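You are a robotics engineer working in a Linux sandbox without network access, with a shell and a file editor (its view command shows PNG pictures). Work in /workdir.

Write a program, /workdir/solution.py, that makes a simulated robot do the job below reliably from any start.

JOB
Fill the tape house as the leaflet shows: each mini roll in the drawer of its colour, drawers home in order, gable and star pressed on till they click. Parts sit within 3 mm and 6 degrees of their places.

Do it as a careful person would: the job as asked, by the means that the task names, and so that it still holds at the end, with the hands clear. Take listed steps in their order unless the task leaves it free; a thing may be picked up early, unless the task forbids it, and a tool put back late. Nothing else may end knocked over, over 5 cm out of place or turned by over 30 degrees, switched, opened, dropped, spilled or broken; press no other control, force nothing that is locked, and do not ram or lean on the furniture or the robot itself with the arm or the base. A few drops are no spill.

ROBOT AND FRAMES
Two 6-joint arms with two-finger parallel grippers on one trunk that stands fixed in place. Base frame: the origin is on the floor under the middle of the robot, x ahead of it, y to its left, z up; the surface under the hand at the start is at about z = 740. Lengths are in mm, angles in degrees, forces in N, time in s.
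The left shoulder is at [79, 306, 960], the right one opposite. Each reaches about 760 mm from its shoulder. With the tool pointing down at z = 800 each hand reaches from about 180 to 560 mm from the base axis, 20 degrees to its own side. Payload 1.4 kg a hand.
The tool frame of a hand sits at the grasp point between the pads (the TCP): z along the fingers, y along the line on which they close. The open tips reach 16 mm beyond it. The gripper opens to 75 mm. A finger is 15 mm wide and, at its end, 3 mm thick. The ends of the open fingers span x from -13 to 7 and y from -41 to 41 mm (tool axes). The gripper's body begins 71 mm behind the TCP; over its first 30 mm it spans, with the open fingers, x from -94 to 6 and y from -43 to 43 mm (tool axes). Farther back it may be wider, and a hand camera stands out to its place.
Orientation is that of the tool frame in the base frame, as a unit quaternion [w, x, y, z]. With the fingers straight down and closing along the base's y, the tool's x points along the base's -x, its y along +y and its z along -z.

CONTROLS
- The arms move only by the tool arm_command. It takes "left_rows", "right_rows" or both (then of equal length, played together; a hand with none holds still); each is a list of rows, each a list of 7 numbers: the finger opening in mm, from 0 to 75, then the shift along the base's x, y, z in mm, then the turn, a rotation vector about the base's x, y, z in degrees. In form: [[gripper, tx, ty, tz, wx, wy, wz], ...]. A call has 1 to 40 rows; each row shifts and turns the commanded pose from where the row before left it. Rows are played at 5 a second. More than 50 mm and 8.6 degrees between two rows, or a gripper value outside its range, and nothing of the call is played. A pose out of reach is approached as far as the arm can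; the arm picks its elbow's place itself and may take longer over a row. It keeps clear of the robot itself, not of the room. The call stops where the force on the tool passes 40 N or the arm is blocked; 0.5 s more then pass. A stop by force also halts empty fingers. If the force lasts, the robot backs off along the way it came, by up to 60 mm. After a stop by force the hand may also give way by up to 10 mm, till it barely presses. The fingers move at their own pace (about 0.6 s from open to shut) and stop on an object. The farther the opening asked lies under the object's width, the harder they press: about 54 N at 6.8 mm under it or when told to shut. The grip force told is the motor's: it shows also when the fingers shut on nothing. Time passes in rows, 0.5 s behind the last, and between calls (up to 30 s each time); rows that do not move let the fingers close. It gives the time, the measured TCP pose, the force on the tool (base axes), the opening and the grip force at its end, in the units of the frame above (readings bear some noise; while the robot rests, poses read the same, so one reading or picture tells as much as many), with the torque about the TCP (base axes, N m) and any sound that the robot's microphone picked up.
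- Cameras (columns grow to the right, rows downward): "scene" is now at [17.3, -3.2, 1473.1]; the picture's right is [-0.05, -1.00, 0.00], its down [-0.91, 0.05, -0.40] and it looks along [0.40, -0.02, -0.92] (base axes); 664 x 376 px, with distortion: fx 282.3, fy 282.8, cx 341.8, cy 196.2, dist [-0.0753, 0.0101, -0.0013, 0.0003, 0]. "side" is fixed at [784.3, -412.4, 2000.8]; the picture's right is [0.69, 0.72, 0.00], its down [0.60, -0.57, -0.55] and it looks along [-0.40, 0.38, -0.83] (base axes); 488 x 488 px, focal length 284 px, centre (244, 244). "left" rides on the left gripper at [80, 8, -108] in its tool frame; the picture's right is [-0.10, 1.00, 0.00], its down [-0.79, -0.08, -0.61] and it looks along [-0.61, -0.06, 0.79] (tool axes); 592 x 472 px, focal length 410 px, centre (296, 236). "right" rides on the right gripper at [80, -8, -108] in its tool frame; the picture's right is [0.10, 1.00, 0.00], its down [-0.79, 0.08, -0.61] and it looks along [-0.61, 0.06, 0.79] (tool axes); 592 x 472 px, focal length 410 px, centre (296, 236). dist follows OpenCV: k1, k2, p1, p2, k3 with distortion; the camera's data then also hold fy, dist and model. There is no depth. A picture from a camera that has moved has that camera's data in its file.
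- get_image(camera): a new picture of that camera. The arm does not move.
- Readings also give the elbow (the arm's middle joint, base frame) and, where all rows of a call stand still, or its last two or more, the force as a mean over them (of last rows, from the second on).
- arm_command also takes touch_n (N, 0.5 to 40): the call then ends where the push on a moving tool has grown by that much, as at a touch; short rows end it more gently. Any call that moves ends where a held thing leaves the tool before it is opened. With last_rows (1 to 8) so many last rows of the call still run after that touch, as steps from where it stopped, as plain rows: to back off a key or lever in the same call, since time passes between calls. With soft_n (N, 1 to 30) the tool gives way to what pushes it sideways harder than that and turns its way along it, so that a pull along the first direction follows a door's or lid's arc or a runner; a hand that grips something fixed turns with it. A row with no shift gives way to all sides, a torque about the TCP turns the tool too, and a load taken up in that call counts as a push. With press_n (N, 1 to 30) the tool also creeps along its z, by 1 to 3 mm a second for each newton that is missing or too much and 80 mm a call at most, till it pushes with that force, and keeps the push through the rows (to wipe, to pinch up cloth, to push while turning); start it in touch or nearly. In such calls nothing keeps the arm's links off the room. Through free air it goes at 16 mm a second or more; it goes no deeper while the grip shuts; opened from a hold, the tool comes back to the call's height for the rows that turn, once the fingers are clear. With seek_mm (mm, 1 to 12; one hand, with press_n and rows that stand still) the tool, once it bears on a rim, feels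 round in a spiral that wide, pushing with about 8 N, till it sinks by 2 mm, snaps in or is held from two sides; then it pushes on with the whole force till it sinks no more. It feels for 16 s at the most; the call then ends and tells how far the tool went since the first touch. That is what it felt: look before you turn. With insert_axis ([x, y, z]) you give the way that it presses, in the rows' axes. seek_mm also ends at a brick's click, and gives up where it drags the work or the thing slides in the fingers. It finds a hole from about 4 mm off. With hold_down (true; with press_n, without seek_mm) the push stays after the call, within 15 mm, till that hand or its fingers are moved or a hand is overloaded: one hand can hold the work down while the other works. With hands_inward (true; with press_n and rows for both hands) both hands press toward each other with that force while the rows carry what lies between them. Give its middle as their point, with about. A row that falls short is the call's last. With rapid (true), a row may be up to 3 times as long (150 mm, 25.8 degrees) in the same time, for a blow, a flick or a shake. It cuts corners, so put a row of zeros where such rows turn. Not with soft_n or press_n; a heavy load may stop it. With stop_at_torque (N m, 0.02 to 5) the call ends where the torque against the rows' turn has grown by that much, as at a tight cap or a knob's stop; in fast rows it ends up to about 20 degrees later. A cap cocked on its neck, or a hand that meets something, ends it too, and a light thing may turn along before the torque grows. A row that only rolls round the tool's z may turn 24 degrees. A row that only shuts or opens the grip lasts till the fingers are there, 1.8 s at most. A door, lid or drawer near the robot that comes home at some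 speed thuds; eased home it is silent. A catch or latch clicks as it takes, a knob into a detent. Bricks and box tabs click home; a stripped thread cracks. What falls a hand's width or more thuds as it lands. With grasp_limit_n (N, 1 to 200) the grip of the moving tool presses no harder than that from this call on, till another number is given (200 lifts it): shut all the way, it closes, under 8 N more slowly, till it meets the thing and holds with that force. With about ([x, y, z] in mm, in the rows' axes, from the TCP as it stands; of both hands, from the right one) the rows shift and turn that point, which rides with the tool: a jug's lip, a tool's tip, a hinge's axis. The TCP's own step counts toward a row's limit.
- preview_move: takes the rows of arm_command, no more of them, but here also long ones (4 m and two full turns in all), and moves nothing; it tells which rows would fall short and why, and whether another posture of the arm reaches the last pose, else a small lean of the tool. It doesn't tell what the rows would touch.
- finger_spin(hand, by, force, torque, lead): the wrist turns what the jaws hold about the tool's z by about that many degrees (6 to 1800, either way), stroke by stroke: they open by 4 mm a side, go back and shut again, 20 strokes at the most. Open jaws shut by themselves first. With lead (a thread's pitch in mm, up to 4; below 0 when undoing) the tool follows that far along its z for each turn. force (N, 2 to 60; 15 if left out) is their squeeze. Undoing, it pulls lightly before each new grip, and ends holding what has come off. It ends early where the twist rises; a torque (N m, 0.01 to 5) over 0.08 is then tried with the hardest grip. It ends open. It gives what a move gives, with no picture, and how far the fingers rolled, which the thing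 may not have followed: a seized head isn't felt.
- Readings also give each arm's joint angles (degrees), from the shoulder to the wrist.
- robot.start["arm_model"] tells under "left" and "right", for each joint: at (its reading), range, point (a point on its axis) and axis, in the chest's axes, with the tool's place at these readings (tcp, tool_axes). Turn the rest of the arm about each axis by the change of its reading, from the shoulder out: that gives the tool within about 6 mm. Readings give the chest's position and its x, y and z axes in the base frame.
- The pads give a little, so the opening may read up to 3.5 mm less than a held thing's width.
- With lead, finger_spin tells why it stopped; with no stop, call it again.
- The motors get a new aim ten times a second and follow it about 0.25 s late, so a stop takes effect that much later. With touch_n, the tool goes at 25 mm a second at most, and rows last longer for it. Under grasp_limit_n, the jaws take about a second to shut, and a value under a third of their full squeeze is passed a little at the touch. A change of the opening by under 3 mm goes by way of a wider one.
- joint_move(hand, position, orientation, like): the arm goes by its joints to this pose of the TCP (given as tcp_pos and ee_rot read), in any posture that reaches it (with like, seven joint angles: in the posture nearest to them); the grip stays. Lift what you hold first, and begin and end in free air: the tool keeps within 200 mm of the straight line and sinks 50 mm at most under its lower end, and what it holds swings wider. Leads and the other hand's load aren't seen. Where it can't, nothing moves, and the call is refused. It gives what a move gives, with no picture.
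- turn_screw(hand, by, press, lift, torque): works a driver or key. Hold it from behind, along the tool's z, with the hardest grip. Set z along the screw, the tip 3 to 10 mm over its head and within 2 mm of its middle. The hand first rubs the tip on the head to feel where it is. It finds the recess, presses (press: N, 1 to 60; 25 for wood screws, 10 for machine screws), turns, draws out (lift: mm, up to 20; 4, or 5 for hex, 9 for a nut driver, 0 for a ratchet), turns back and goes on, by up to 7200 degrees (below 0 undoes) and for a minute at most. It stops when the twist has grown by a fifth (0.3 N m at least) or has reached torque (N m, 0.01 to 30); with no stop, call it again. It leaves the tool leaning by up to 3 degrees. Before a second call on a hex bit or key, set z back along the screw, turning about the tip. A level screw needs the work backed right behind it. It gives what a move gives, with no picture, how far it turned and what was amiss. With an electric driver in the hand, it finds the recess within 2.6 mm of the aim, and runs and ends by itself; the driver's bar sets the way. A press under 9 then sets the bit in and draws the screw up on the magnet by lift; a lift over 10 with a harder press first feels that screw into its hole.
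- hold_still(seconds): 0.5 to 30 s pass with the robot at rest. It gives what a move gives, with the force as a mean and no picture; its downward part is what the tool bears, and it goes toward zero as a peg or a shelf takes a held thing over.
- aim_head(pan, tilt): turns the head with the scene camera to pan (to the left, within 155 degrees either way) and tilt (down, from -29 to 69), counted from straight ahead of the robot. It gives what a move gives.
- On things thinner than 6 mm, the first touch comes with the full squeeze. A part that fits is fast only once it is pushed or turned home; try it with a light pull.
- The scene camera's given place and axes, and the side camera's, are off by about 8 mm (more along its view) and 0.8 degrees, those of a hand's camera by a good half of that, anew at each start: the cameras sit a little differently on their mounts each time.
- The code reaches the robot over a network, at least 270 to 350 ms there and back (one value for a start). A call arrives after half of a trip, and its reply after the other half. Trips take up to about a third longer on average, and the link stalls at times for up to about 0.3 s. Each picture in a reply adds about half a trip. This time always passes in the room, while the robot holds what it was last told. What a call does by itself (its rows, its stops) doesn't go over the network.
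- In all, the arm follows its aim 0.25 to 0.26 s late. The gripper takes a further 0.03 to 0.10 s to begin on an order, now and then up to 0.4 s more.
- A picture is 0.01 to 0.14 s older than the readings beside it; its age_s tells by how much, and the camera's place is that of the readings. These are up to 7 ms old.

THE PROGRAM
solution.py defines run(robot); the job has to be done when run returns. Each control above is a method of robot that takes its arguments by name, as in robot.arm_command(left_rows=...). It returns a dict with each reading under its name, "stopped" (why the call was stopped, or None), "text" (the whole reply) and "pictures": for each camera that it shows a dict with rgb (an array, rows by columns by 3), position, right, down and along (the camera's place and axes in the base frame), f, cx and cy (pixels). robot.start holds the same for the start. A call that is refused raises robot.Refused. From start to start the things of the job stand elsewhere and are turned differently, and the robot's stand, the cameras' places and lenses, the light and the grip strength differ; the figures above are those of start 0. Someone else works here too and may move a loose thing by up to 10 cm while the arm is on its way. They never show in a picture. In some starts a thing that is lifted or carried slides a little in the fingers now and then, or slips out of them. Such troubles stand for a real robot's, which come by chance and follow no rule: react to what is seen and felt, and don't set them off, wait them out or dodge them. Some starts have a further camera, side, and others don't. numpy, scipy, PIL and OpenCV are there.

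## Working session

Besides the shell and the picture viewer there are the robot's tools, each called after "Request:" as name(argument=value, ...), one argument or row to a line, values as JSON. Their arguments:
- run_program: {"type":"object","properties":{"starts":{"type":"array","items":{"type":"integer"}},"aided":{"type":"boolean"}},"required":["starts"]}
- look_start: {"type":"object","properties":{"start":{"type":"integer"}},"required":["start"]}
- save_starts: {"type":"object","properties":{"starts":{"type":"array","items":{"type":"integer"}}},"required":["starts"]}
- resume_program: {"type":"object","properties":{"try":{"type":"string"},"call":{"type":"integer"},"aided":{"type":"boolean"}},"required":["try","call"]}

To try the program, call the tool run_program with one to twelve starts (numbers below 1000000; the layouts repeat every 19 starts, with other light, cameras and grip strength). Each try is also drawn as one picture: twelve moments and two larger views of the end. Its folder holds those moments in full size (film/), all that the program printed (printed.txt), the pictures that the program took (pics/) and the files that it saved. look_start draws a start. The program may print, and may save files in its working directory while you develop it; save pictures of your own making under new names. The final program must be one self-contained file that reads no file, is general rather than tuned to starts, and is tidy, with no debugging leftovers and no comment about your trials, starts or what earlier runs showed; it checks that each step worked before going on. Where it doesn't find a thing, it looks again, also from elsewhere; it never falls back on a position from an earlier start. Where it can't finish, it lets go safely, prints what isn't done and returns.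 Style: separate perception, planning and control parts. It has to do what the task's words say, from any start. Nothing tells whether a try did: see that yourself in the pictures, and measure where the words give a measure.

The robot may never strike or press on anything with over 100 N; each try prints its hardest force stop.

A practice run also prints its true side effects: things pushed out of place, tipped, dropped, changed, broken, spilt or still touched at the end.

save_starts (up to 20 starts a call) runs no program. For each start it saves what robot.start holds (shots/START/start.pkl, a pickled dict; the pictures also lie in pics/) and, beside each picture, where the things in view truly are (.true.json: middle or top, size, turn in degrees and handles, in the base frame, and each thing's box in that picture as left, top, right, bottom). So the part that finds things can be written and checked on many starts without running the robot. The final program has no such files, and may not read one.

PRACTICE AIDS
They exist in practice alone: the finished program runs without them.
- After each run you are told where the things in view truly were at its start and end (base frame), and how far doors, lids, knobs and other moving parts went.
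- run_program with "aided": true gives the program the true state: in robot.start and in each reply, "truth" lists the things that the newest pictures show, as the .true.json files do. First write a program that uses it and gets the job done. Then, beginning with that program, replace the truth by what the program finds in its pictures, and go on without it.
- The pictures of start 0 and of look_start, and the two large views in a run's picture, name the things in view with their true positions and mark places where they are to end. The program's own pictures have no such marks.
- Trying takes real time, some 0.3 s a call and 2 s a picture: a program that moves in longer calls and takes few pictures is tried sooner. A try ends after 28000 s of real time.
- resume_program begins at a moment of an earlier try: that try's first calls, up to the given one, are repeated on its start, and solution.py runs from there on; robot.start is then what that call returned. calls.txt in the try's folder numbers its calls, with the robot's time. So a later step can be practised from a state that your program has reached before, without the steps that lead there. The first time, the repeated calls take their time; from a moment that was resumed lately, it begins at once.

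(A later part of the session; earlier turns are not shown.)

Request:
run_program(
  starts=[0,1,3,4,6,7],
  aided=true,
)

```text
start 0: the program ran to its end; ended at 35 s after 30 calls; force stops 0; side effects: none; picture: runs/004_start0/film.png
truly, at the start (base frame, mm): plywood house middle [416.0, -197.0, 787.0], turned -172.0 degrees; little drawer middle [561.0, -436.0, 753.0], turned 163.0 degrees; mini roll middle [573.0, 64.0, 747.0], turned -144.0 degrees; little drawer middle [443.0, -83.0, 753.0], turned 162.0 degrees; mini roll middle [592.0, -512.0, 747.0], turned -65.0 degrees; little drawer middle [550.0, -354.0, 753.0], turned -2.0 degrees; mini roll middle [357.0, -62.0, 747.0], turned -58.0 degrees; little drawer middle [479.0, 152.0, 753.0], turned -55.0 degrees; mini roll middle [359.0, 8.0, 747.0], turned -136.0 degrees; little drawer middle [377.0, -381.0, 753.0], turned 93.0 degrees; mini roll middle [668.0, -73.0, 747.0], turned -14.0 degrees; little drawer middle [404.0, 308.0, 753.0], turned 84.0 degrees; mini roll middle [553.0, 388.0, 747.0], turned -67.0 degrees; little drawer middle [677.0, 403.0, 753.0], turned 53.0 degrees; mini roll middle [318.0, -548.0, 747.0], turned -20.0 degrees; little drawer middle [461.0, -329.0, 753.0], turned -165.0 degrees
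truly, at the end (base frame, mm): plywood house middle [416.0, -197.0, 787.0], turned -172.0 degrees; little drawer middle [561.0, -436.0, 753.0], turned 163.0 degrees; mini roll middle [573.0, 64.0, 747.0], turned -144.0 degrees; little drawer middle [443.0, -83.0, 753.0], turned 162.0 degrees; mini roll middle [592.0, -512.0, 747.0], turned -65.0 degrees; little drawer middle [550.0, -354.0, 753.0], turned -2.0 degrees; mini roll middle [357.0, -62.0, 747.0], turned -58.0 degrees; little drawer middle [479.0, 152.0, 753.0], turned -55.0 degrees; mini roll middle [359.0, 8.0, 747.0], turned -136.0 degrees; little drawer middle [377.0, -381.0, 753.0], turned 93.0 degrees; mini roll middle [668.0, -73.0, 747.0], turned -14.0 degrees; little drawer middle [404.0, 308.0, 753.0], turned 84.0 degrees; mini roll middle [553.0, 388.0, 747.0], turned -67.0 degrees; little drawer middle [677.0, 403.0, 753.0], turned 53.0 degrees; mini roll middle [318.0, -548.0, 747.0], turned -20.0 degrees; little drawer middle [461.0, -329.0, 753.0], turned -165.0 degrees
wall 1797867535.7219896
[array([-0.9, -1.3,  0.1]), array([-2.3, -3.1, -0.2])] None 3.0 []
[array([0.2, 1.2, 0.6]), array([-0.9, -0.2,  0.6])] None 6.0 []
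[array([-1.1,  0.6,  0.7]), array([-0.2,  0.8,  1.2])] None 9.0 []
[array([-27.8,  34.1,  12.1]), array([-37.1,  21.2,  16.6])] None 11.8 ['left hand out of reach, approached as far as the arm can: row 4 (row 4: joint 4 at its end (1 is at the shoulder); short by 45.0 mm and 1.0 degrees)', 'right hand out of reach, approached as far as the arm can: row 4 (row 4: joint 4 at its end (1 is at the shoulder); short by 46.0 mm and 1.0 degrees)']
[array([-53.5, -10.6,  14. ]), array([-47.6, -13. ,  11.6])] None 15.0 ['left hand out of reach, approached as far as the arm can: row 5 (row 5: joint 4 at its end (1 is at the shoulder); short by 11.0 mm and 1.0 degrees)']
[array([-55. , -11.7,   7.1]), array([-46.6, -12.8,  13.8])] None 18.4 []
[array([-52.6, -11.3,   7.2]), array([-45.7, -12.2,   8. ])] None 21.9 []
[array([-54.4,  -7.4,  13.1]), array([-45.1, -12.2,  17.8])] None 25.2 []
[array([-50.5, -12.3,   6.5]), array([-44.6,  -9.6,   8.2])] None 30.6 []
[array([-52.9, -12.3,   8.7]), array([-47.4, -11.3,  11. ])] None 34.1 []
wall 59.78471088409424

start 1: the program ran to its end; ended at 32 s after 30 calls; force stops 0; side effects: none; picture: runs/004_start1/film.png
truly, at the start (base frame, mm): plywood house middle [538.0, -48.0, 787.0], turned -90.0 degrees; little drawer middle [443.0, -83.0, 753.0], turned -95.0 degrees; mini roll middle [496.0, 242.0, 747.0], turned 84.0 degrees; little drawer middle [450.0, 379.0, 753.0], turned 141.0 degrees; mini roll middle [409.0, -529.0, 747.0], turned 137.0 degrees; little drawer middle [753.0, -482.0, 753.0], turned -178.0 degrees; mini roll middle [351.0, -79.0, 747.0], turned 45.0 degrees; little drawer middle [533.0, 118.0, 753.0], turned -108.0 degrees; mini roll middle [578.0, 465.0, 747.0], turned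 -171.0 degrees; little drawer middle [291.0, -187.0, 753.0], turned 123.0 degrees; mini roll middle [586.0, -430.0, 747.0], turned 91.0 degrees; little drawer middle [668.0, -29.0, 753.0], turned -31.0 degrees; mini roll middle [368.0, 240.0, 747.0], turned -116.0 degrees; little drawer middle [376.0, 99.0, 753.0], turned 76.0 degrees; mini roll middle [667.0, -180.0, 747.0], turned 63.0 degrees; little drawer middle [376.0, -290.0, 753.0], turned -30.0 degrees
truly, at the end (base frame, mm): plywood house middle [538.0, -48.0, 787.0], turned -90.0 degrees; little drawer middle [443.0, -83.0, 753.0], turned -95.0 degrees; mini roll middle [496.0, 242.0, 747.0], turned 84.0 degrees; little drawer middle [450.0, 379.0, 753.0], turned 141.0 degrees; mini roll middle [409.0, -529.0, 747.0], turned 137.0 degrees; little drawer middle [753.0, -482.0, 753.0], turned -178.0 degrees; mini roll middle [351.0, -79.0, 747.0], turned 45.0 degrees; little drawer middle [533.0, 118.0, 753.0], turned -108.0 degrees; mini roll middle [578.0, 465.0, 747.0], turned -171.0 degrees; little drawer middle [291.0, -187.0, 753.0], turned 123.0 degrees; mini roll middle [586.0, -430.0, 747.0], turned 91.0 degrees; little drawer middle [668.0, -29.0, 753.0], turned -31.0 degrees; mini roll middle [368.0, 240.0, 747.0], turned -116.0 degrees; little drawer middle [376.0, 99.0, 753.0], turned 76.0 degrees; mini roll middle [667.0, -180.0, 747.0], turned 63.0 degrees; little drawer middle [376.0, -290.0, 753.0], turned -30.0 degrees
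wall 1797867536.5891783
[array([-1.3, -0.1, -1.6]), array([-0.2, -0.6, -5.1])] None 2.1 []
[array([0.4, 0.3, 0.7]), array([-1.5,  1.3,  2.6])] None 4.9 []
[array([-3.7,  2.2, -0.5]), array([-2.3, -1.1,  0.1])] None 7.7 []
[array([-27. ,  32.9,  12.9]), array([-35.6,  21.1,  12.4])] None 10.2 ['left hand out of reach, approached as far as the arm can: row 4 (row 4: joint 4 at its end (1 is at the shoulder); short by 41.0 mm and 1.0 degrees)', 'right hand out of reach, approached as far as the arm can: row 4 (row 4: joint 4 at its end (1 is at the shoulder); short by 44.0 mm and 1.0 degrees)']
[array([-50.8, -13.5,  10.7]), array([-48.1, -36.6,  14.4])] None 13.2 ['left hand out of reach, approached as far as the arm can: row 5 (row 5: joint 4 at its end (1 is at the shoulder); short by 10.0 mm and 1.0 degrees)', 'right hand out of reach, approached as far as the arm can: row 5 (row 5: joint 4 at its end (1 is at the shoulder); short by 22.0 mm and 3.0 degrees)']
[array([-49.7, -13.9,   2.8]), array([-49. , -36. ,  11.8])] None 16.3 []
[array([-49.4, -13.2,   3.7]), array([-50.5, -33.6,   6. ])] None 19.7 []
[array([-51.3,  -7.8,   9.4]), array([-51. , -32.2,  13.3])] None 22.6 ['right hand out of reach, approached as far as the arm can: row 5 (row 5: joint 4 at its end (1 is at the shoulder); short by 5.0 mm and 0.0 degrees)']
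[array([-46.1, -14. ,   4.5]), array([-51. , -28.3,   5.2])] None 27.8 []
[array([-47.4, -12.7,   8.4]), array([-53.6, -31.7,  10.5])] None 31.2 []
wall 56.12589621543884

start 3: the program ran to its end; ended at 34 s after 30 calls; force stops 0; side effects: none; picture: runs/004_start3/film.png
truly, at the start (base frame, mm): plywood house middle [440.0, 14.0, 787.0], turned 0.0 degrees; little drawer middle [598.0, -319.0, 753.0], turned 40.0 degrees; mini roll middle [475.0, 264.0, 747.0], turned 91.0 degrees; little drawer middle [526.0, 401.0, 753.0], turned 1.0 degrees; mini roll middle [447.0, -563.0, 747.0], turned -155.0 degrees; little drawer middle [385.0, -387.0, 753.0], turned -95.0 degrees; mini roll middle [647.0, 120.0, 747.0], turned -176.0 degrees; little drawer middle [307.0, 119.0, 753.0], turned 31.0 degrees; mini roll middle [415.0, 128.0, 747.0], turned -56.0 degrees; little drawer middle [574.0, -487.0, 753.0], turned 49.0 degrees; mini roll middle [623.0, -84.0, 747.0], turned -158.0 degrees; little drawer middle [753.0, 184.0, 753.0], turned -86.0 degrees; mini roll middle [534.0, 228.0, 747.0], turned 27.0 degrees; little drawer middle [270.0, 358.0, 753.0], turned -51.0 degrees; mini roll middle [694.0, -363.0, 747.0], turned -4.0 degrees; little drawer middle [329.0, -239.0, 753.0], turned -83.0 degrees
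truly, at the end (base frame, mm): plywood house middle [440.0, 14.0, 787.0], turned 0.0 degrees; little drawer middle [598.0, -319.0, 753.0], turned 40.0 degrees; mini roll middle [475.0, 264.0, 747.0], turned 91.0 degrees; little drawer middle [526.0, 401.0, 753.0], turned 1.0 degrees; mini roll middle [447.0, -563.0, 747.0], turned -155.0 degrees; little drawer middle [385.0, -387.0, 753.0], turned -95.0 degrees; mini roll middle [647.0, 120.0, 747.0], turned -176.0 degrees; little drawer middle [307.0, 119.0, 753.0], turned 31.0 degrees; mini roll middle [415.0, 128.0, 747.0], turned -56.0 degrees; little drawer middle [574.0, -487.0, 753.0], turned 49.0 degrees; mini roll middle [623.0, -84.0, 747.0], turned -158.0 degrees; little drawer middle [753.0, 184.0, 753.0], turned -86.0 degrees; mini roll middle [534.0, 228.0, 747.0], turned 27.0 degrees; little drawer middle [270.0, 358.0, 753.0], turned -51.0 degrees; mini roll middle [694.0, -363.0, 747.0], turned -4.0 degrees; little drawer middle [329.0, -239.0, 753.0], turned -83.0 degrees
wall 1797867536.839048
[array([-1.2,  1.1, -0.9]), array([-0.8,  0.6,  0.4])] None 2.2 []
[array([-0.5, -0.8,  0.4]), array([-2. ,  0.3,  0.5])] None 5.2 []
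[array([-2. ,  0.8,  0.6]), array([-1.6,  0.7,  1.8])] None 7.9 []
[array([-24.7,  30.5,  11.2]), array([-39.7,  22.3,  15.4])] None 10.9 ['left hand out of reach, approached as far as the arm can: row 4 (row 4: joint 4 at its end (1 is at the shoulder); short by 44.0 mm and 1.0 degrees)', 'right hand out of reach, approached as far as the arm can: row 4 (row 4: joint 4 at its end (1 is at the shoulder); short by 46.0 mm and 1.0 degrees)']
[array([-49.6, -22.2,  13.3]), array([-49.4, -23.6,  14.9])] None 13.8 ['left hand out of reach, approached as far as the arm can: row 5 (row 5: joint 4 at its end (1 is at the shoulder); short by 20.0 mm and 3.0 degrees)', 'right hand out of reach, approached as far as the arm can: row 5 (row 5: joint 4 at its end (1 is at the shoulder); short by 11.0 mm and 1.0 degrees)']
[array([-57.4, -21.6,   5.7]), array([-50.1, -21.3,  13.2])] None 17.1 []
[array([-56.3, -21.3,   6.9]), array([-49.9, -21.7,   8.2])] None 20.5 []
[array([-57.6, -17. ,  12.4]), array([-49.7, -23.7,  15. ])] None 23.5 []
[array([-54.9, -21.4,   6.6]), array([-47.6, -20.2,   7.2])] None 28.9 []
[array([-56.2, -20.5,   9.6]), array([-50.5, -23.1,  10.1])] None 32.4 []
wall 60.4987370967865

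start 4: the program ran to its end; ended at 34 s after 30 calls; force stops 0; side effects: none; picture: runs/004_start4/film.png
truly, at the start (base frame, mm): plywood house middle [579.0, -65.0, 787.0], turned 90.0 degrees; little drawer middle [385.0, -474.0, 753.0], turned 106.0 degrees; mini roll middle [390.0, 217.0, 747.0], turned -168.0 degrees; little drawer middle [437.0, 437.0, 753.0], turned -78.0 degrees; mini roll middle [436.0, -344.0, 747.0], turned 136.0 degrees; little drawer middle [673.0, -372.0, 753.0], turned 120.0 degrees; mini roll middle [506.0, 338.0, 747.0], turned 94.0 degrees; little drawer middle [522.0, 262.0, 753.0], turned -128.0 degrees; mini roll middle [431.0, 115.0, 747.0], turned -160.0 degrees; little drawer middle [490.0, -482.0, 753.0], turned -111.0 degrees; mini roll middle [532.0, -248.0, 747.0], turned 176.0 degrees; little drawer middle [426.0, -15.0, 753.0], turned -118.0 degrees; mini roll middle [341.0, 280.0, 747.0], turned -14.0 degrees; little drawer middle [513.0, 125.0, 753.0], turned 177.0 degrees; mini roll middle [707.0, -492.0, 747.0], turned -5.0 degrees; little drawer middle [427.0, -251.0, 753.0], turned 112.0 degrees
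truly, at the end (base frame, mm): plywood house middle [579.0, -65.0, 787.0], turned 90.0 degrees; little drawer middle [385.0, -474.0, 753.0], turned 106.0 degrees; mini roll middle [390.0, 217.0, 747.0], turned -168.0 degrees; little drawer middle [437.0, 437.0, 753.0], turned -78.0 degrees; mini roll middle [436.0, -344.0, 747.0], turned 136.0 degrees; little drawer middle [673.0, -372.0, 753.0], turned 120.0 degrees; mini roll middle [506.0, 338.0, 747.0], turned 94.0 degrees; little drawer middle [522.0, 262.0, 753.0], turned -128.0 degrees; mini roll middle [431.0, 115.0, 747.0], turned -160.0 degrees; little drawer middle [490.0, -482.0, 753.0], turned -111.0 degrees; mini roll middle [532.0, -248.0, 747.0], turned 176.0 degrees; little drawer middle [426.0, -15.0, 753.0], turned -118.0 degrees; mini roll middle [341.0, 280.0, 747.0], turned -14.0 degrees; little drawer middle [513.0, 125.0, 753.0], turned 177.0 degrees; mini roll middle [707.0, -492.0, 747.0], turned -5.0 degrees; little drawer middle [427.0, -251.0, 753.0], turned 112.0 degrees
wall 1797867567.2133524
[array([-5.5,  0.3,  0.3]), array([-1.9, -0.8,  0.8])] None 2.8 []
[array([-1.7,  1.9, -0.5]), array([-2.5, -0.8,  0.9])] None 5.6 []
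[array([-1.6,  0.8,  1.8]), array([ 0. , -0.9,  2.3])] None 8.5 []
[array([-29.9,  34. ,  14.8]), array([-43.8,  23.6,  17.7])] None 11.0 ['right hand out of reach, approached as far as the arm can: row 3 (row 3: joint 4 at its end (1 is at the shoulder); short by 9.0 mm and 0.0 degrees)']
[array([-55. , -11. ,  13.3]), array([-53.2, -10. ,  15.1])] None 13.9 ['left hand out of reach, approached as far as the arm can: row 5 (row 5: joint 4 at its end (1 is at the shoulder); short by 11.0 mm and 1.0 degrees)']
[array([-53.7, -10.5,   9.6]), array([-52.4,  -6.8,  15.7])] None 17.3 []
[array([-52.6, -12.8,   6.9]), array([-53.2,  -7.9,  11.4])] None 20.8 []
[array([-55.8,  -7.9,  14.5]), array([-51.8, -10.1,  18.8])] None 23.8 []
[array([-50.4, -12.5,   9.2]), array([-50.6,  -5.5,  11.4])] None 29.1 []
[array([-54.5, -11.9,   9.6]), array([-51.2,  -9. ,  15.6])] None 32.6 []
wall 59.684834003448486

start 6: the program ran to its end; ended at 35 s after 30 calls; force stops 0; side effects: none; picture: runs/004_start6/film.png
truly, at the start (base frame, mm): plywood house middle [456.0, 120.0, 787.0], turned 27.0 degrees; little drawer middle [591.0, -156.0, 753.0], turned -101.0 degrees; mini roll middle [459.0, 560.0, 747.0], turned 23.0 degrees; little drawer middle [703.0, 85.0, 753.0], turned -7.0 degrees; mini roll middle [409.0, -38.0, 747.0], turned 99.0 degrees; little drawer middle [507.0, -57.0, 753.0], turned -106.0 degrees; mini roll middle [582.0, 613.0, 747.0], turned -87.0 degrees; little drawer middle [434.0, 425.0, 753.0], turned -102.0 degrees; mini roll middle [624.0, 112.0, 747.0], turned 6.0 degrees; little drawer middle [691.0, -267.0, 753.0], turned 142.0 degrees; mini roll middle [345.0, -107.0, 747.0], turned -68.0 degrees; little drawer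 middle [593.0, 281.0, 753.0], turned 89.0 degrees; mini roll middle [466.0, 349.0, 747.0], turned 36.0 degrees; little drawer middle [323.0, 270.0, 753.0], turned -165.0 degrees; mini roll middle [402.0, -231.0, 747.0], turned -27.0 degrees; little drawer middle [320.0, -274.0, 753.0], turned 34.0 degrees
truly, at the end (base frame, mm): plywood house middle [456.0, 120.0, 787.0], turned 27.0 degrees; little drawer middle [591.0, -156.0, 753.0], turned -101.0 degrees; mini roll middle [459.0, 560.0, 747.0], turned 23.0 degrees; little drawer middle [703.0, 85.0, 753.0], turned -7.0 degrees; mini roll middle [409.0, -38.0, 747.0], turned 99.0 degrees; little drawer middle [507.0, -57.0, 753.0], turned -106.0 degrees; mini roll middle [582.0, 613.0, 747.0], turned -87.0 degrees; little drawer middle [434.0, 425.0, 753.0], turned -102.0 degrees; mini roll middle [624.0, 112.0, 747.0], turned 6.0 degrees; little drawer middle [691.0, -267.0, 753.0], turned 142.0 degrees; mini roll middle [345.0, -107.0, 747.0], turned -68.0 degrees; little drawer middle [593.0, 281.0, 753.0], turned 89.0 degrees; mini roll middle [466.0, 349.0, 747.0], turned 36.0 degrees; little drawer middle [323.0, 270.0, 753.0], turned -165.0 degrees; mini roll middle [402.0, -231.0, 747.0], turned -27.0 degrees; little drawer middle [320.0, -274.0, 753.0], turned 34.0 degrees
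wall 1797867567.6768496
[array([-1.7,  0.6, -0.4]), array([ 0.3, -1.3,  2.4])] None 2.1 []
[array([-2.4, -0.5,  0.3]), array([-0.1, -1.2,  1.7])] None 5.2 []
[array([-3.8,  0.6, -0.6]), array([-1.2, -0.4,  1.7])] None 8.2 []
[array([-28.6,  32.1,  12.4]), array([-27.9,  18. ,   9.9])] None 11.1 ['left hand out of reach, approached as far as the arm can: row 4 (row 4: joint 4 at its end (1 is at the shoulder); short by 46.0 mm and 1.0 degrees)', 'right hand out of reach, approached as far as the arm can: row 4 (row 4: joint 4 at its end (1 is at the shoulder); short by 46.0 mm and 1.0 degrees)']
[array([-54.3,  -9.7,  16.8]), array([-31.1, -13.9,  11. ])] None 14.1 ['left hand out of reach, approached as far as the arm can: row 5 (row 5: joint 4 at its end (1 is at the shoulder); short by 10.0 mm and 1.0 degrees)']
[array([-55.1, -10.4,   7.2]), array([-36.9,  -4.6,  12.5])] None 17.6 []
[array([-53.3, -11.3,   6.9]), array([-47.2, -10.9,   6.4])] None 21.2 []
[array([-54.5,  -6.1,  12.9]), array([-23.3, -13.7,  16.3])] None 24.5 []
[array([-50.8, -11.5,   7.5]), array([-43.9,  -9.4,   6.6])] None 30.0 []
[array([-52.7, -10. ,  10.3]), array([-45.8, -12.3,  11.2])] None 33.8 []
wall 59.19669032096863

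start 7: the program ran to its end; ended at 33 s after 30 calls; force stops 0; side effects: none; picture: runs/004_start7/film.png
truly, at the start (base frame, mm): plywood house middle [533.0, -153.0, 787.0], turned -84.0 degrees; little drawer middle [641.0, -261.0, 753.0], turned 118.0 degrees; mini roll middle [535.0, 258.0, 747.0], turned 63.0 degrees; little drawer middle [551.0, 130.0, 753.0], turned 103.0 degrees; mini roll middle [377.0, -318.0, 747.0], turned 55.0 degrees; little drawer middle [334.0, -493.0, 753.0], turned -38.0 degrees; mini roll middle [371.0, 38.0, 747.0], turned 158.0 degrees; little drawer middle [365.0, -135.0, 753.0], turned -59.0 degrees; mini roll middle [614.0, 282.0, 747.0], turned 86.0 degrees; little drawer middle [664.0, -458.0, 753.0], turned 21.0 degrees; mini roll middle [431.0, -544.0, 747.0], turned -130.0 degrees; little drawer middle [440.0, 211.0, 753.0], turned -103.0 degrees; mini roll middle [396.0, 325.0, 747.0], turned 61.0 degrees; little drawer middle [642.0, -168.0, 753.0], turned 39.0 degrees; mini roll middle [479.0, -651.0, 747.0], turned 174.0 degrees; little drawer middle [562.0, -434.0, 753.0], turned -107.0 degrees
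truly, at the end (base frame, mm): plywood house middle [533.0, -153.0, 787.0], turned -84.0 degrees; little drawer middle [641.0, -261.0, 753.0], turned 118.0 degrees; mini roll middle [535.0, 258.0, 747.0], turned 63.0 degrees; little drawer middle [551.0, 130.0, 753.0], turned 103.0 degrees; mini roll middle [377.0, -318.0, 747.0], turned 55.0 degrees; little drawer middle [334.0, -493.0, 753.0], turned -38.0 degrees; mini roll middle [371.0, 38.0, 747.0], turned 158.0 degrees; little drawer middle [365.0, -135.0, 753.0], turned -59.0 degrees; mini roll middle [614.0, 282.0, 747.0], turned 86.0 degrees; little drawer middle [664.0, -458.0, 753.0], turned 21.0 degrees; mini roll middle [431.0, -544.0, 747.0], turned -130.0 degrees; little drawer middle [440.0, 211.0, 753.0], turned -103.0 degrees; mini roll middle [396.0, 325.0, 747.0], turned 61.0 degrees; little drawer middle [642.0, -168.0, 753.0], turned 39.0 degrees; mini roll middle [479.0, -651.0, 747.0], turned 174.0 degrees; little drawer middle [562.0, -434.0, 753.0], turned -107.0 degrees
wall 1797867536.1176367
[array([-4.2, -1. ,  0.6]), array([-3.1, -3.8, -0.9])] None 2.1 []
[array([-2. ,  0. ,  1.5]), array([-3.9,  0.1,  0.8])] None 5.0 []
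[array([-0.9,  0.9,  0.9]), array([-4.6,  1.9, -0.8])] None 7.8 []
[array([-28.5,  37.4,  16.3]), array([-38.7,  21.3,  13. ])] None 10.4 ['left hand out of reach, approached as far as the arm can: row 4 (row 4: joint 4 at its end (1 is at the shoulder); short by 48.0 mm and 1.0 degrees)', 'right hand out of reach, approached as far as the arm can: row 4 (row 4: joint 4 at its end (1 is at the shoulder); short by 45.0 mm and 1.0 degrees)']
[array([-50. ,   1.7,  14.6]), array([-50. , -35.1,  13.3])] None 13.2 ['right hand out of reach, approached as far as the arm can: row 5 (row 5: joint 4 at its end (1 is at the shoulder); short by 22.0 mm and 3.0 degrees)']
[array([-48.1,  -0.1,   9.9]), array([-49.7, -33.8,  14.2])] None 16.4 []
[array([-48.4,  -1.2,   8. ]), array([-50.4, -32.8,   7.7])] None 19.9 []
[array([-52.7,   4.4,  15.4]), array([-52.3, -30.9,  14.1])] None 22.9 []
[array([-45.3,   0.2,   7.4]), array([-46.1, -30.7,   5.3])] None 28.2 []
[array([-48.6,  -0.9,   8.3]), array([-51. , -34.7,  10.9])] None 31.7 []
wall 56.06419396400452
```

```bash
cd /workdir; grep wall runs/*/printed.txt
```

```text
runs/004_start0/printed.txt:wall 1797867535.7219896
runs/004_start0/printed.txt:wall 59.78471088409424
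runs/004_start1/printed.txt:wall 1797867536.5891783
runs/004_start1/printed.txt:wall 56.12589621543884
runs/004_start3/printed.txt:wall 1797867536.839048
runs/004_start3/printed.txt:wall 60.4987370967865
runs/004_start4/printed.txt:wall 1797867567.2133524
runs/004_start4/printed.txt:wall 59.684834003448486
runs/004_start6/printed.txt:wall 1797867567.6768496
runs/004_start6/printed.txt:wall 59.19669032096863
runs/004_start7/printed.txt:wall 1797867536.1176367
runs/004_start7/printed.txt:wall 56.06419396400452
```

```bash
cd /workdir
python3 dev/mont.py 4 0.8 1 $(for s in 0 3 4; do ls runs/004_start$s/pics/0*_left.png | sed -n '3p;4p';  ls runs/004_start$s/pics/0*_right.png | sed -n '3p;4p'; done) $(ls runs/004_start7/pics/0*_right.png | sed -n '4p;5p;8p;9p')
```

```text
(no output)
```

View /workdir/v/a.png

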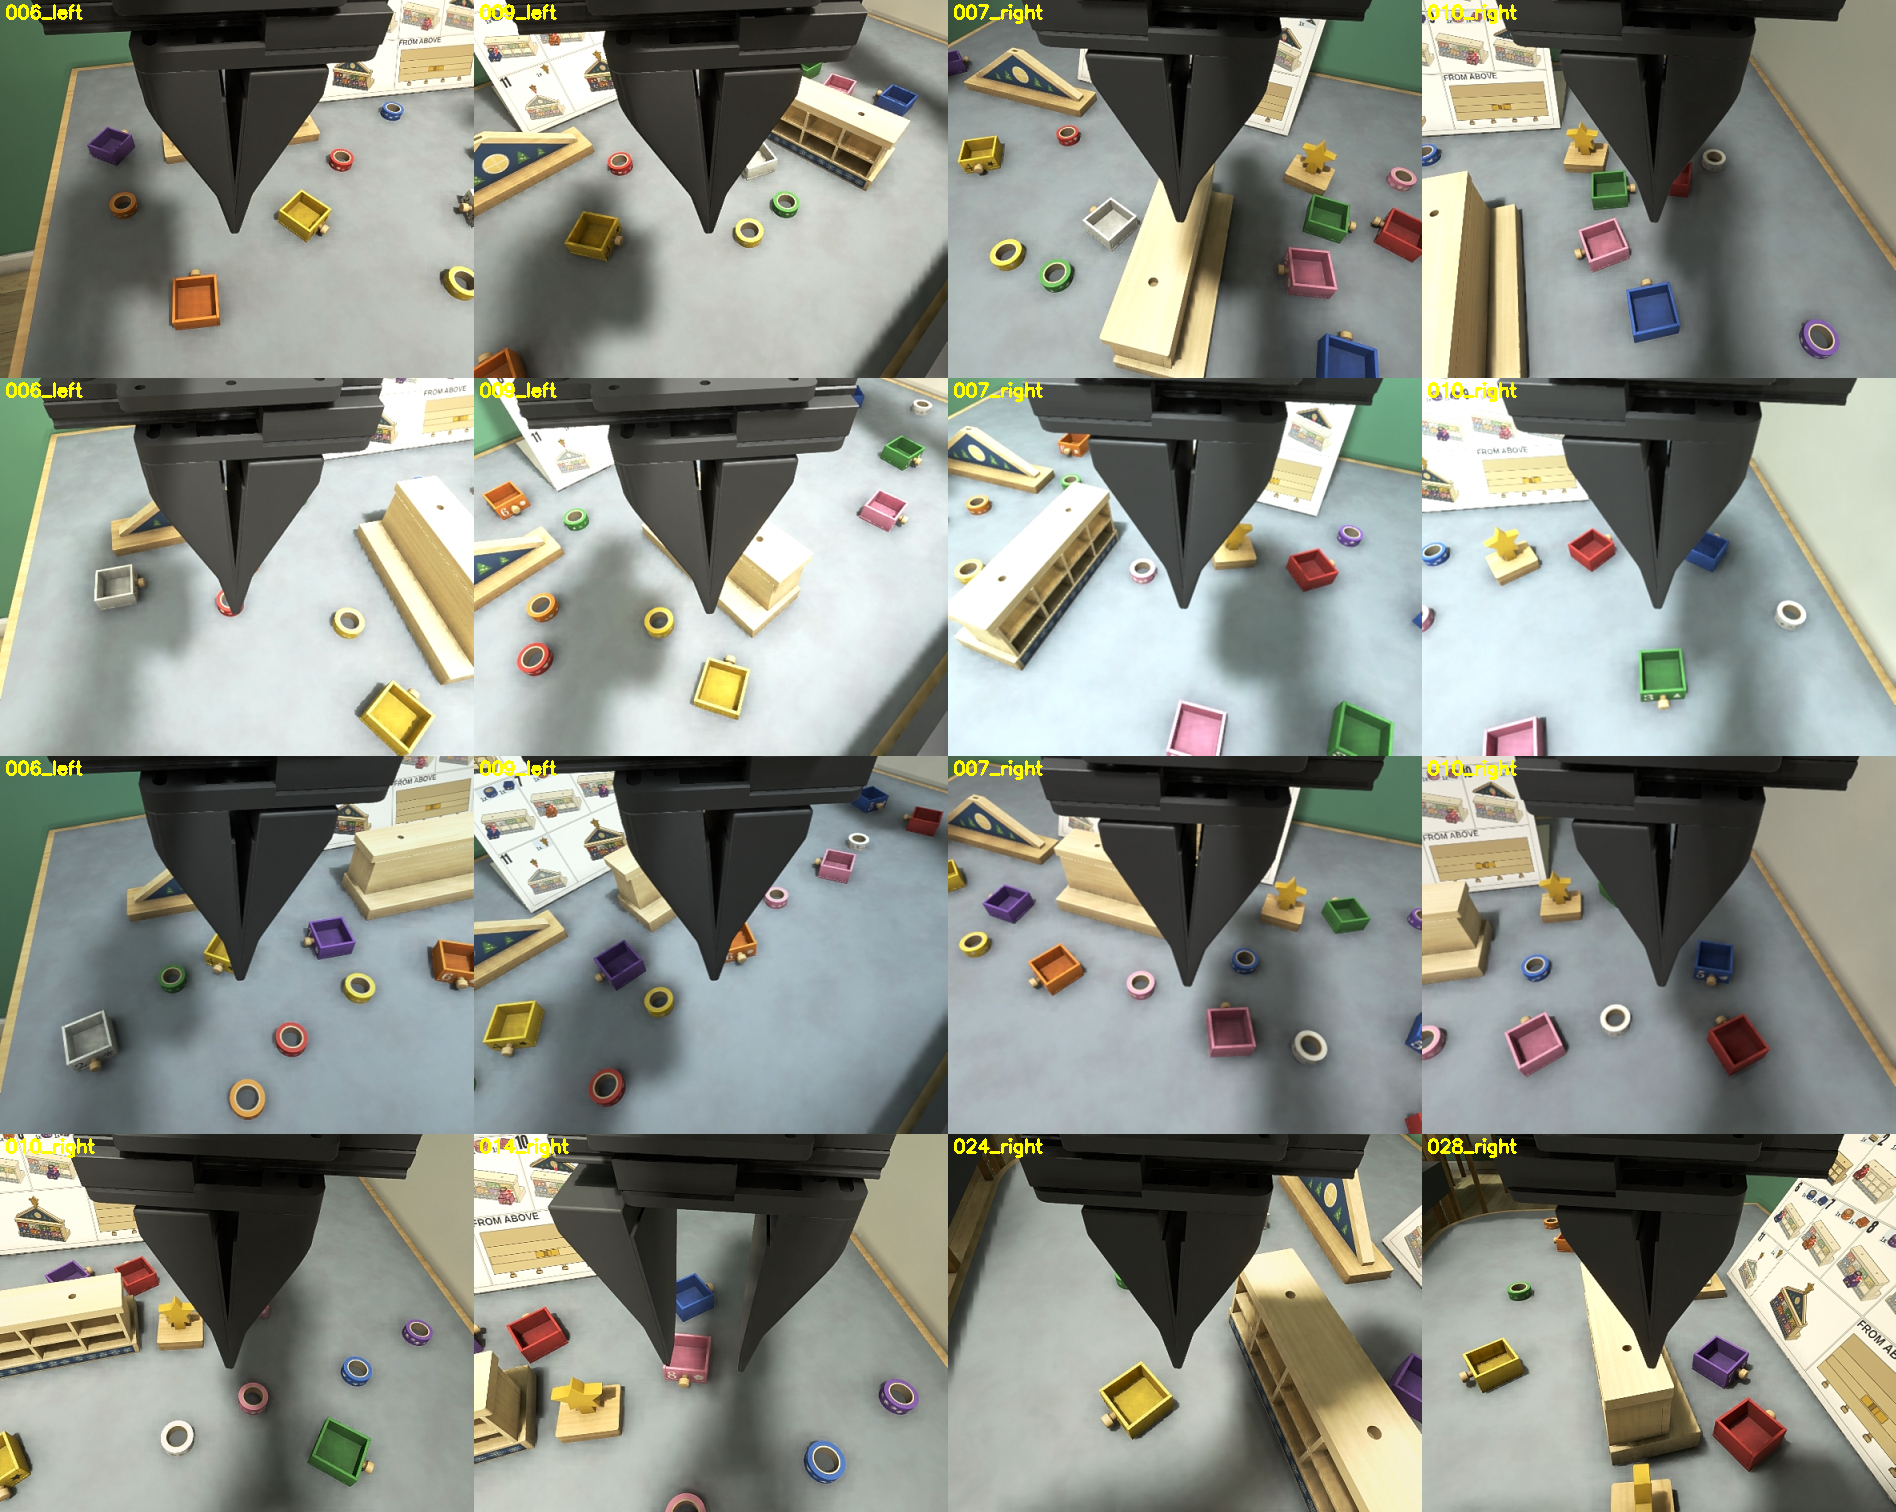

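```bash
cd /workdir && cat > dev/a1.py <<'EOF'
import sys;sys.path.insert(0,'dev')
from x_base import *
from scipy.optimize import least_squares
def pts(t):
    c=np.array(t['centre']);a=t['yaw']
    if 'roll' in t['name']:
        th=np.linspace(0,6.283,32);return np.array([[c[0]+17.5*np.cos(u),c[1]+17.5*np.sin(u),z] for u in th for z in(740,755)])
    P=[[x,y,z] for x in(-24,24) for y in(-18,30) for z in(-13,13)]+[[x,-30,z] for x,z in((-6,0),(6,0),(0,6),(0,-6))]
    return np.array(P)@rot('z',a).T+c
for s in (0,3,4):
  L=pickle.load(open(f'runs/004_start{s}/log.pkl','rb'))
  for h in('left','right'):
   for k,d,a in L:
    if k!='look' or a['cam']!=h: continue
    p=d['pictures'][h];T=[t for t in d['truth'] if 'box' in t and t['name'] in('mini roll','little drawer') and t['box'][0]>1 and t['box'][2]<590 and t['box'][3]<470 and t['box'][1]>1]
    if len(T)<4: continue
    Rc=np.array([p['right'],p['down'],p['along']]).T;pc=p['position']
    def f(v):
        R=Rc@Ro.from_rotvec(np.radians(v[:3])).as_matrix();o=[]
        for t in T:
            q=(pts(t)-pc-v[3:])@R;u=q[:,:2]/q[:,2:]*p['f']+[p['cx'],p['cy']]
            o+=list(np.r_[u.min(0),u.max(0)]-t['box'])
        return np.array(o)
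    r=least_squares(f,np.zeros(6),loss='cauchy')
    print(s,h,np.delete(a['state'][h+'_joint angles'],2).round(),len(T),'rot',Rc@r.x[:3],'pos',r.x[3:],'med %.1f'%np.median(abs(r.fun)))
EOF
python3 dev/a1.py
```

```text
(no output)
```

```bash
cd /workdir && python3 -c "
import pickle
L=pickle.load(open('runs/004_start0/log.pkl','rb'))
for k,d,a in L[:3]: print(k,len(d['truth']),d['truth'][0])
print(set(t['name'] for k,d,a in L for t in d['truth']))
print({a:b for a,b in L[1][1]['pictures']['left'].items() if a!='rgb'})
"; cat runs/004_start0/pics/003_left.json; ls runs/004_start0/pics | head -20
```

```text
go2 16 {'name': 'plywood house', 'centre': [416.0, -197.0, 787.0], 'size': [229.0, 86.0, 94.0], 'yaw': -172.0, 'tilt': 0, 'foot_top_z': [740.0, 834.0]}
look 16 {'name': 'plywood house', 'centre': [416.0, -197.0, 787.0], 'size': [229.0, 86.0, 94.0], 'yaw': -172.0, 'tilt': 0, 'foot_top_z': [740.0, 834.0]}
look 16 {'name': 'plywood house', 'centre': [416.0, -197.0, 787.0], 'size': [229.0, 86.0, 94.0], 'yaw': -172.0, 'tilt': 0, 'foot_top_z': [740.0, 834.0]}
{'mini roll', 'plywood house', 'little drawer'}
{'position': array([ 244.4,  375.4, 1108. ]), 'right': array([-0.2367,  0.9716,  0.0036]), 'down': array([0.7661, 0.1842, 0.6158]), 'along': array([ 0.5976,  0.1486, -0.7879]), 'f': 409.5, 'cx': 296.0, 'cy': 236.0, 'age_s': 0.112}
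000_left.json
000_left.png
000_right.json
000_right.png
000_scene.json
000_scene.png
000_side.json
000_side.png
002_left.json
002_left.png
003_right.json
003_right.png
006_left.json
006_left.png
007_right.json
007_right.png
009_left.json
009_left.png
010_right.json
010_right.pngcat: runs/004_start0/pics/003_left.json: No such file or directory
```

```bash
cd /workdir && cat > dev/grid.py <<'EOF'
import cv2,numpy as np
def grid(im,x0,x1,y0,y1,s,step=20,gamma=1):
    c=((im[y0:y1,x0:x1]/255.)**gamma*255).astype(np.uint8)
    c=cv2.resize(c,None,fx=s,fy=s,interpolation=cv2.INTER_CUBIC)
    for x in range(-(-x0//step)*step,x1,step):
        X=int((x-x0+.5)*s)
        cv2.putText(c,str(x),(X-10,10),0,.35,(0,0,255),1)
        for y in range(-(-y0//step)*step,y1,step): cv2.circle(c,(X,int((y-y0+.5)*s)),1,(0,0,255),-1)
    for y in range(-(-y0//step)*step,y1,step): cv2.putText(c,str(y),(0,int((y-y0+.5)*s)+3),0,.35,(0,0,255),1)
    return c
EOF
python3 -c "
import sys;sys.path.insert(0,'dev')
from grid import *
import pickle
L=pickle.load(open('runs/004_start3/log.pkl','rb'))
P=[(a['state']['left_gripper_width'],d['pictures']['left']['rgb'][...,::-1]) for k,d,a in L if k=='look' and a['cam']=='left']
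print([p[0] for p in P])
cv2.imwrite('v/a.png',np.vstack([grid(P[i][1],0,592,160,472,2.6,gamma=.6) for i in(0,5)]))
"
```

```text
[0.0, 0.0, 0.0, 29.9, 49.9, 75.0, 0.0, 0.0, 0.0, 0.0]
```

View /workdir/v/a.png

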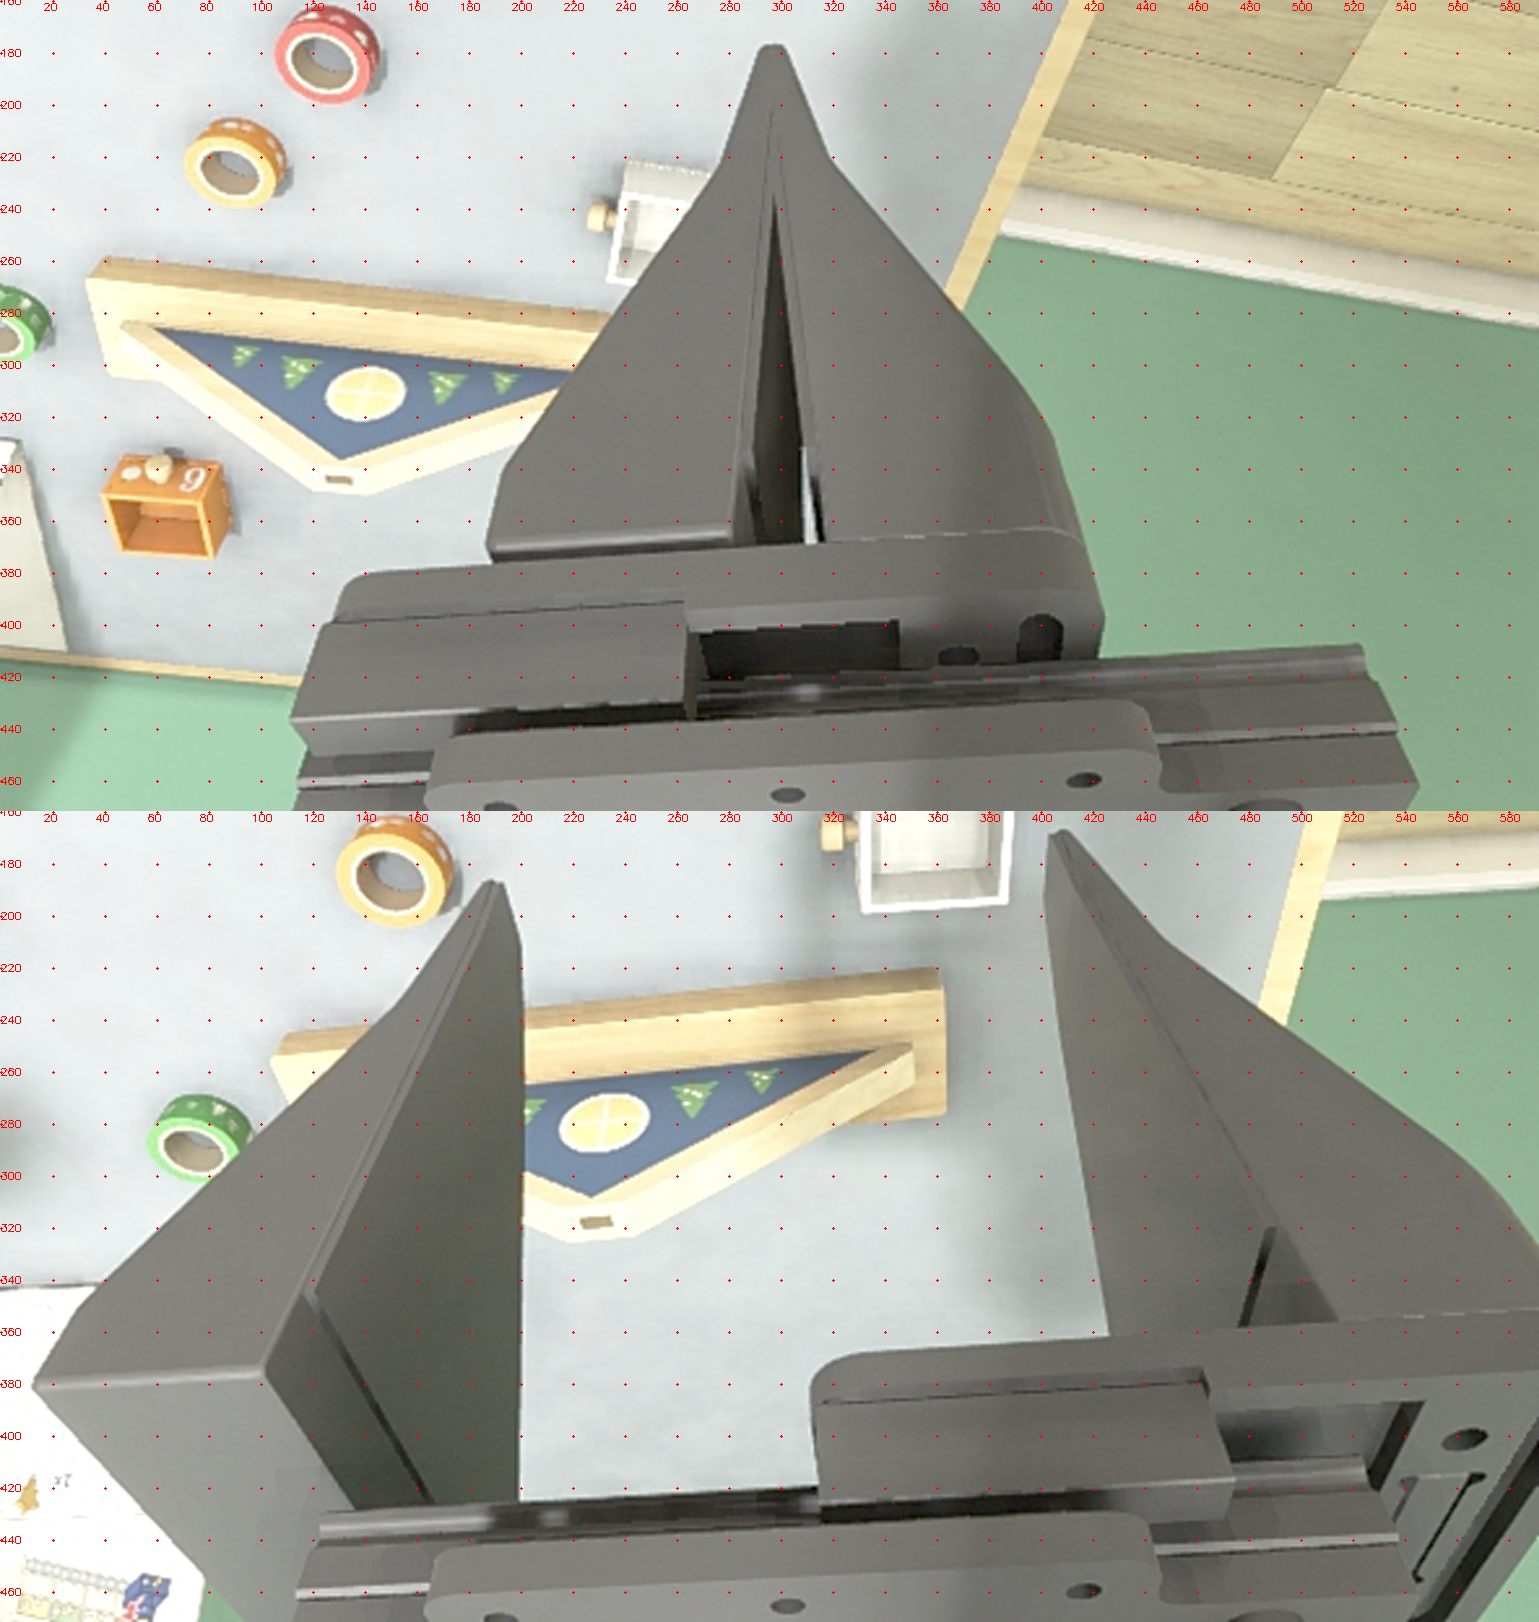

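```bash
cd /workdir && cat > dev/a2.py <<'EOF'
import sys;sys.path.insert(0,'dev')
from x_base import *
from scipy.optimize import least_squares
# nominal mount, averaged
P=[];RR=[]
for i in range(19):
    s=pickle.load(open(f'shots/{i}/start.pkl','rb'))
    for h in('left','right'):
        p=s['pictures'][h];R=quat(s[h+'_ee_rot']);t=R.T@(p['position']-s[h+'_tcp_pos']);M=R.T@np.array([p['right'],p['down'],p['along']]).T
        if h=='right': t=MI@t;M=MI@M@np.diag([-1,1,1])
        P.append(t);RR.append(M)
t=np.mean(P,0);M=Ro.from_matrix(RR).mean().as_matrix();np.set_printoptions(precision=4);print(t,np.std(P,0),M.T,Ro.from_matrix(M).as_rotvec(degrees=True));np.set_printoptions(precision=1)
def pr(X): q=(X-t)@M;return q[:2]/q[2]*409.5+[296,236]
for n,sg,a,b in(('tip',-1,(294,177),(188,187)),('knee',-1,(276,224),(152,236)),('shoulder',-1,(193,340),(30,350)),('top',-1,(187,370),(12,380)),('intop',-1,(281,364),(101,374)),('padend',-1,(286,336),(121,345)),('tip',1,(299,177),(406,167)),('knee',1,(318,220),(447,210)),('shoulder',1,(399,317),(571,298)),('rail',1,(130,382),(313,371)),('padend',1,(309,332),(489,320))):
    r=least_squares(lambda X:np.r_[pr(X)-a,pr(X+[0,sg*37.5,0])-b],np.zeros(3));print(n,sg,r.x,r.fun)
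for y,uv in((-37.5,(191,187)),(-37.5,(200,211)),(-37.5,(201,260)),(-37.5,(199,425)),(37.5,(402,169)),(37.5,(401,193)),(37.5,(426,361))):
    d=M@np.r_[(np.array(uv)-[296,236])/409.5,1];print(uv,t+d*(y+1-t[1])/d[1])
EOF
python3 dev/a2.py
```

```text
[  79.7049    7.7805 -107.9055] [0.436  0.3505 0.3493] [[-0.0977  0.9952  0.0002]
 [-0.7869 -0.0772 -0.6122]
 [-0.6093 -0.06    0.7907]] [-28.4406 -31.3844  91.774 ]
tip -1 [ 9.3  0.2 16.6] [ 0.   0.4 -0.  -0.4]
knee -1 [  9.4  -5.  -10.7] [ 0.1  1.1 -0.1 -1.1]
shoulder -1 [  9.  -21.9 -50.7] [-0.  -0.2  0.   0.2]
top -1 [  9.4 -21.5 -58.5] [-0.  -0.1  0.   0.1]
intop -1 [  9.5  -2.2 -58.4] [-0.  -0.3  0.   0.3]
padend -1 [  7.7  -1.5 -49.9] [-0.  -0.7  0.   0.7]
tip 1 [ 7.8  1.8 19.7] [-0.  -0.4  0.   0.4]
knee 1 [ 9.   7.4 -9.3] [ 0.   0.1 -0.  -0.1]
shoulder 1 [  7.6  23.9 -45.6] [-0.3 -3.9  0.2  3.8]
rail 1 [  8.6 -33.3 -60. ] [-0.  -0.2  0.   0.2]
padend 1 [ 10.2   3.7 -51.4] [-0.  -0.3  0.   0.3]
(191, 187) [  8.8 -36.5  17.1]
(200, 211) [ -2.9 -36.5  19.2]
(201, 260) [-15.2 -36.5   5.3]
(199, 425) [-47.2 -36.5 -40. ]
(402, 169) [ 5.8 38.5 22.2]
(401, 193) [-3.6 38.5 21.3]
(426, 361) [-36.7  38.5 -28.1]
```

```bash
cd /workdir && cat >> dev/x_base.py <<'EOF'
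LO=np.array([-148,-88,14,-88,2,-118]);HI=np.array([173,118,175,88,178,118])
def jgo(x,h,p,R,g=None,still=0,**kw):
    q0=ik(h,*x.cmd[h]);q1=ik(h,np.array(p,float),R)
    if q1 is None or (q1<LO+2).any() or (q1>HI-2).any(): print('unreach',h,p,q1);return False
    if g is not None: x.g[h]=g
    for n in range(1,40):
        P=[fk(h,q0+(q1-q0)*k/n) for k in range(n+1)]
        rows=[[x.g[h],*(b[0]-a[0]),*Ro.from_matrix(b[1]@a[1].T).as_rotvec(degrees=True)] for a,b in zip(P,P[1:])]
        A=np.array(rows)
        if np.linalg.norm(A[:,1:4],axis=1).max()<45 and np.linalg.norm(A[:,4:],axis=1).max()<8.4: break
    rows=[[float(v) for v in r] for r in rows]+[[x.g[h],0,0,0,0,0,0]]*still
    x.last=x.r.arm_command(**{h+'_rows':rows},**kw);x.cmd[h]=(np.array(p,float),R);x.rec('go',x.last,h=h,p=p,R=R)
    if x.last['stopped'] or 'reach' in x.last['text']: print('STOP',x.last['stopped'],x.last['text'][-200:]);x.cmd[h]=x.pose(h)
    return True
def view(x,h,target,yaw,tilt,dist,g=0,up=13,side=0):
    # look at target: seen `up` degrees toward the free part of the picture
    R=tool(yaw,tilt);a=np.radians(37.6-up);d=np.array([-np.sin(a),np.sin(np.radians(side)),np.cos(a)])
    p=np.array(target)-R@(d*dist+[80,0,-108])
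    if p[2]<800: print('low',p);return False
    q=ik(h,p,R)
    if q is None or (q<LO+2).any() or (q>HI-2).any(): return False
    c=x.cmd[h]
    if jgo(x,h,p,R,g=g,still=1): x.look(h);return True
EOF
cat > dev/e3.py <<'EOF'
def run(robot):
    x=X(robot);T=robot.start['truth'];H=[t for t in T if 'house' in t['name']][0];c=np.array(H['centre']);n=0
    rng=np.random.default_rng(int(c[0]))
    for h,sg in(('left',1),('right',-1)):
        o='right' if h=='left' else 'left'
        jgo(x,o,*polar(o,-sg*25,260,1000,0,0))
        tg=[(c+rot('z',H['yaw'])@[u,0,10],(260,330),7) for u in(-70,70)]
        tg+=[(np.array([620,270,790]) if h=='left' else np.array([610,-270,770]),(240,300),5)]
        for t,(d0,d1),m in tg:
            k=0
            for _ in range(300):
                az=np.degrees(np.arctan2(t[1]-sg*300,t[0]-60));yaw=az+rng.uniform(-100,100);tilt=rng.uniform(-10,40);dist=rng.uniform(d0,d1)
                R=tool(yaw,tilt);a=np.radians(37.6-15);p=t-R@(np.array([-np.sin(a),0,np.cos(a)])*dist+[80,0,-108])
                if p[2]<885 or p[0]>640 or np.hypot(p[0]-60,p[1]-sg*300)<260 or p[0]<230: continue
                if view(x,h,t,yaw,tilt,dist,g=int(rng.choice([0,0,0,20,45,75])),up=15): k+=1;n+=1
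                if k>=m: break
    x.save();print(n)
EOF
cat dev/x_base.py dev/e3.py > solution.py
```

```text
(no output)
```

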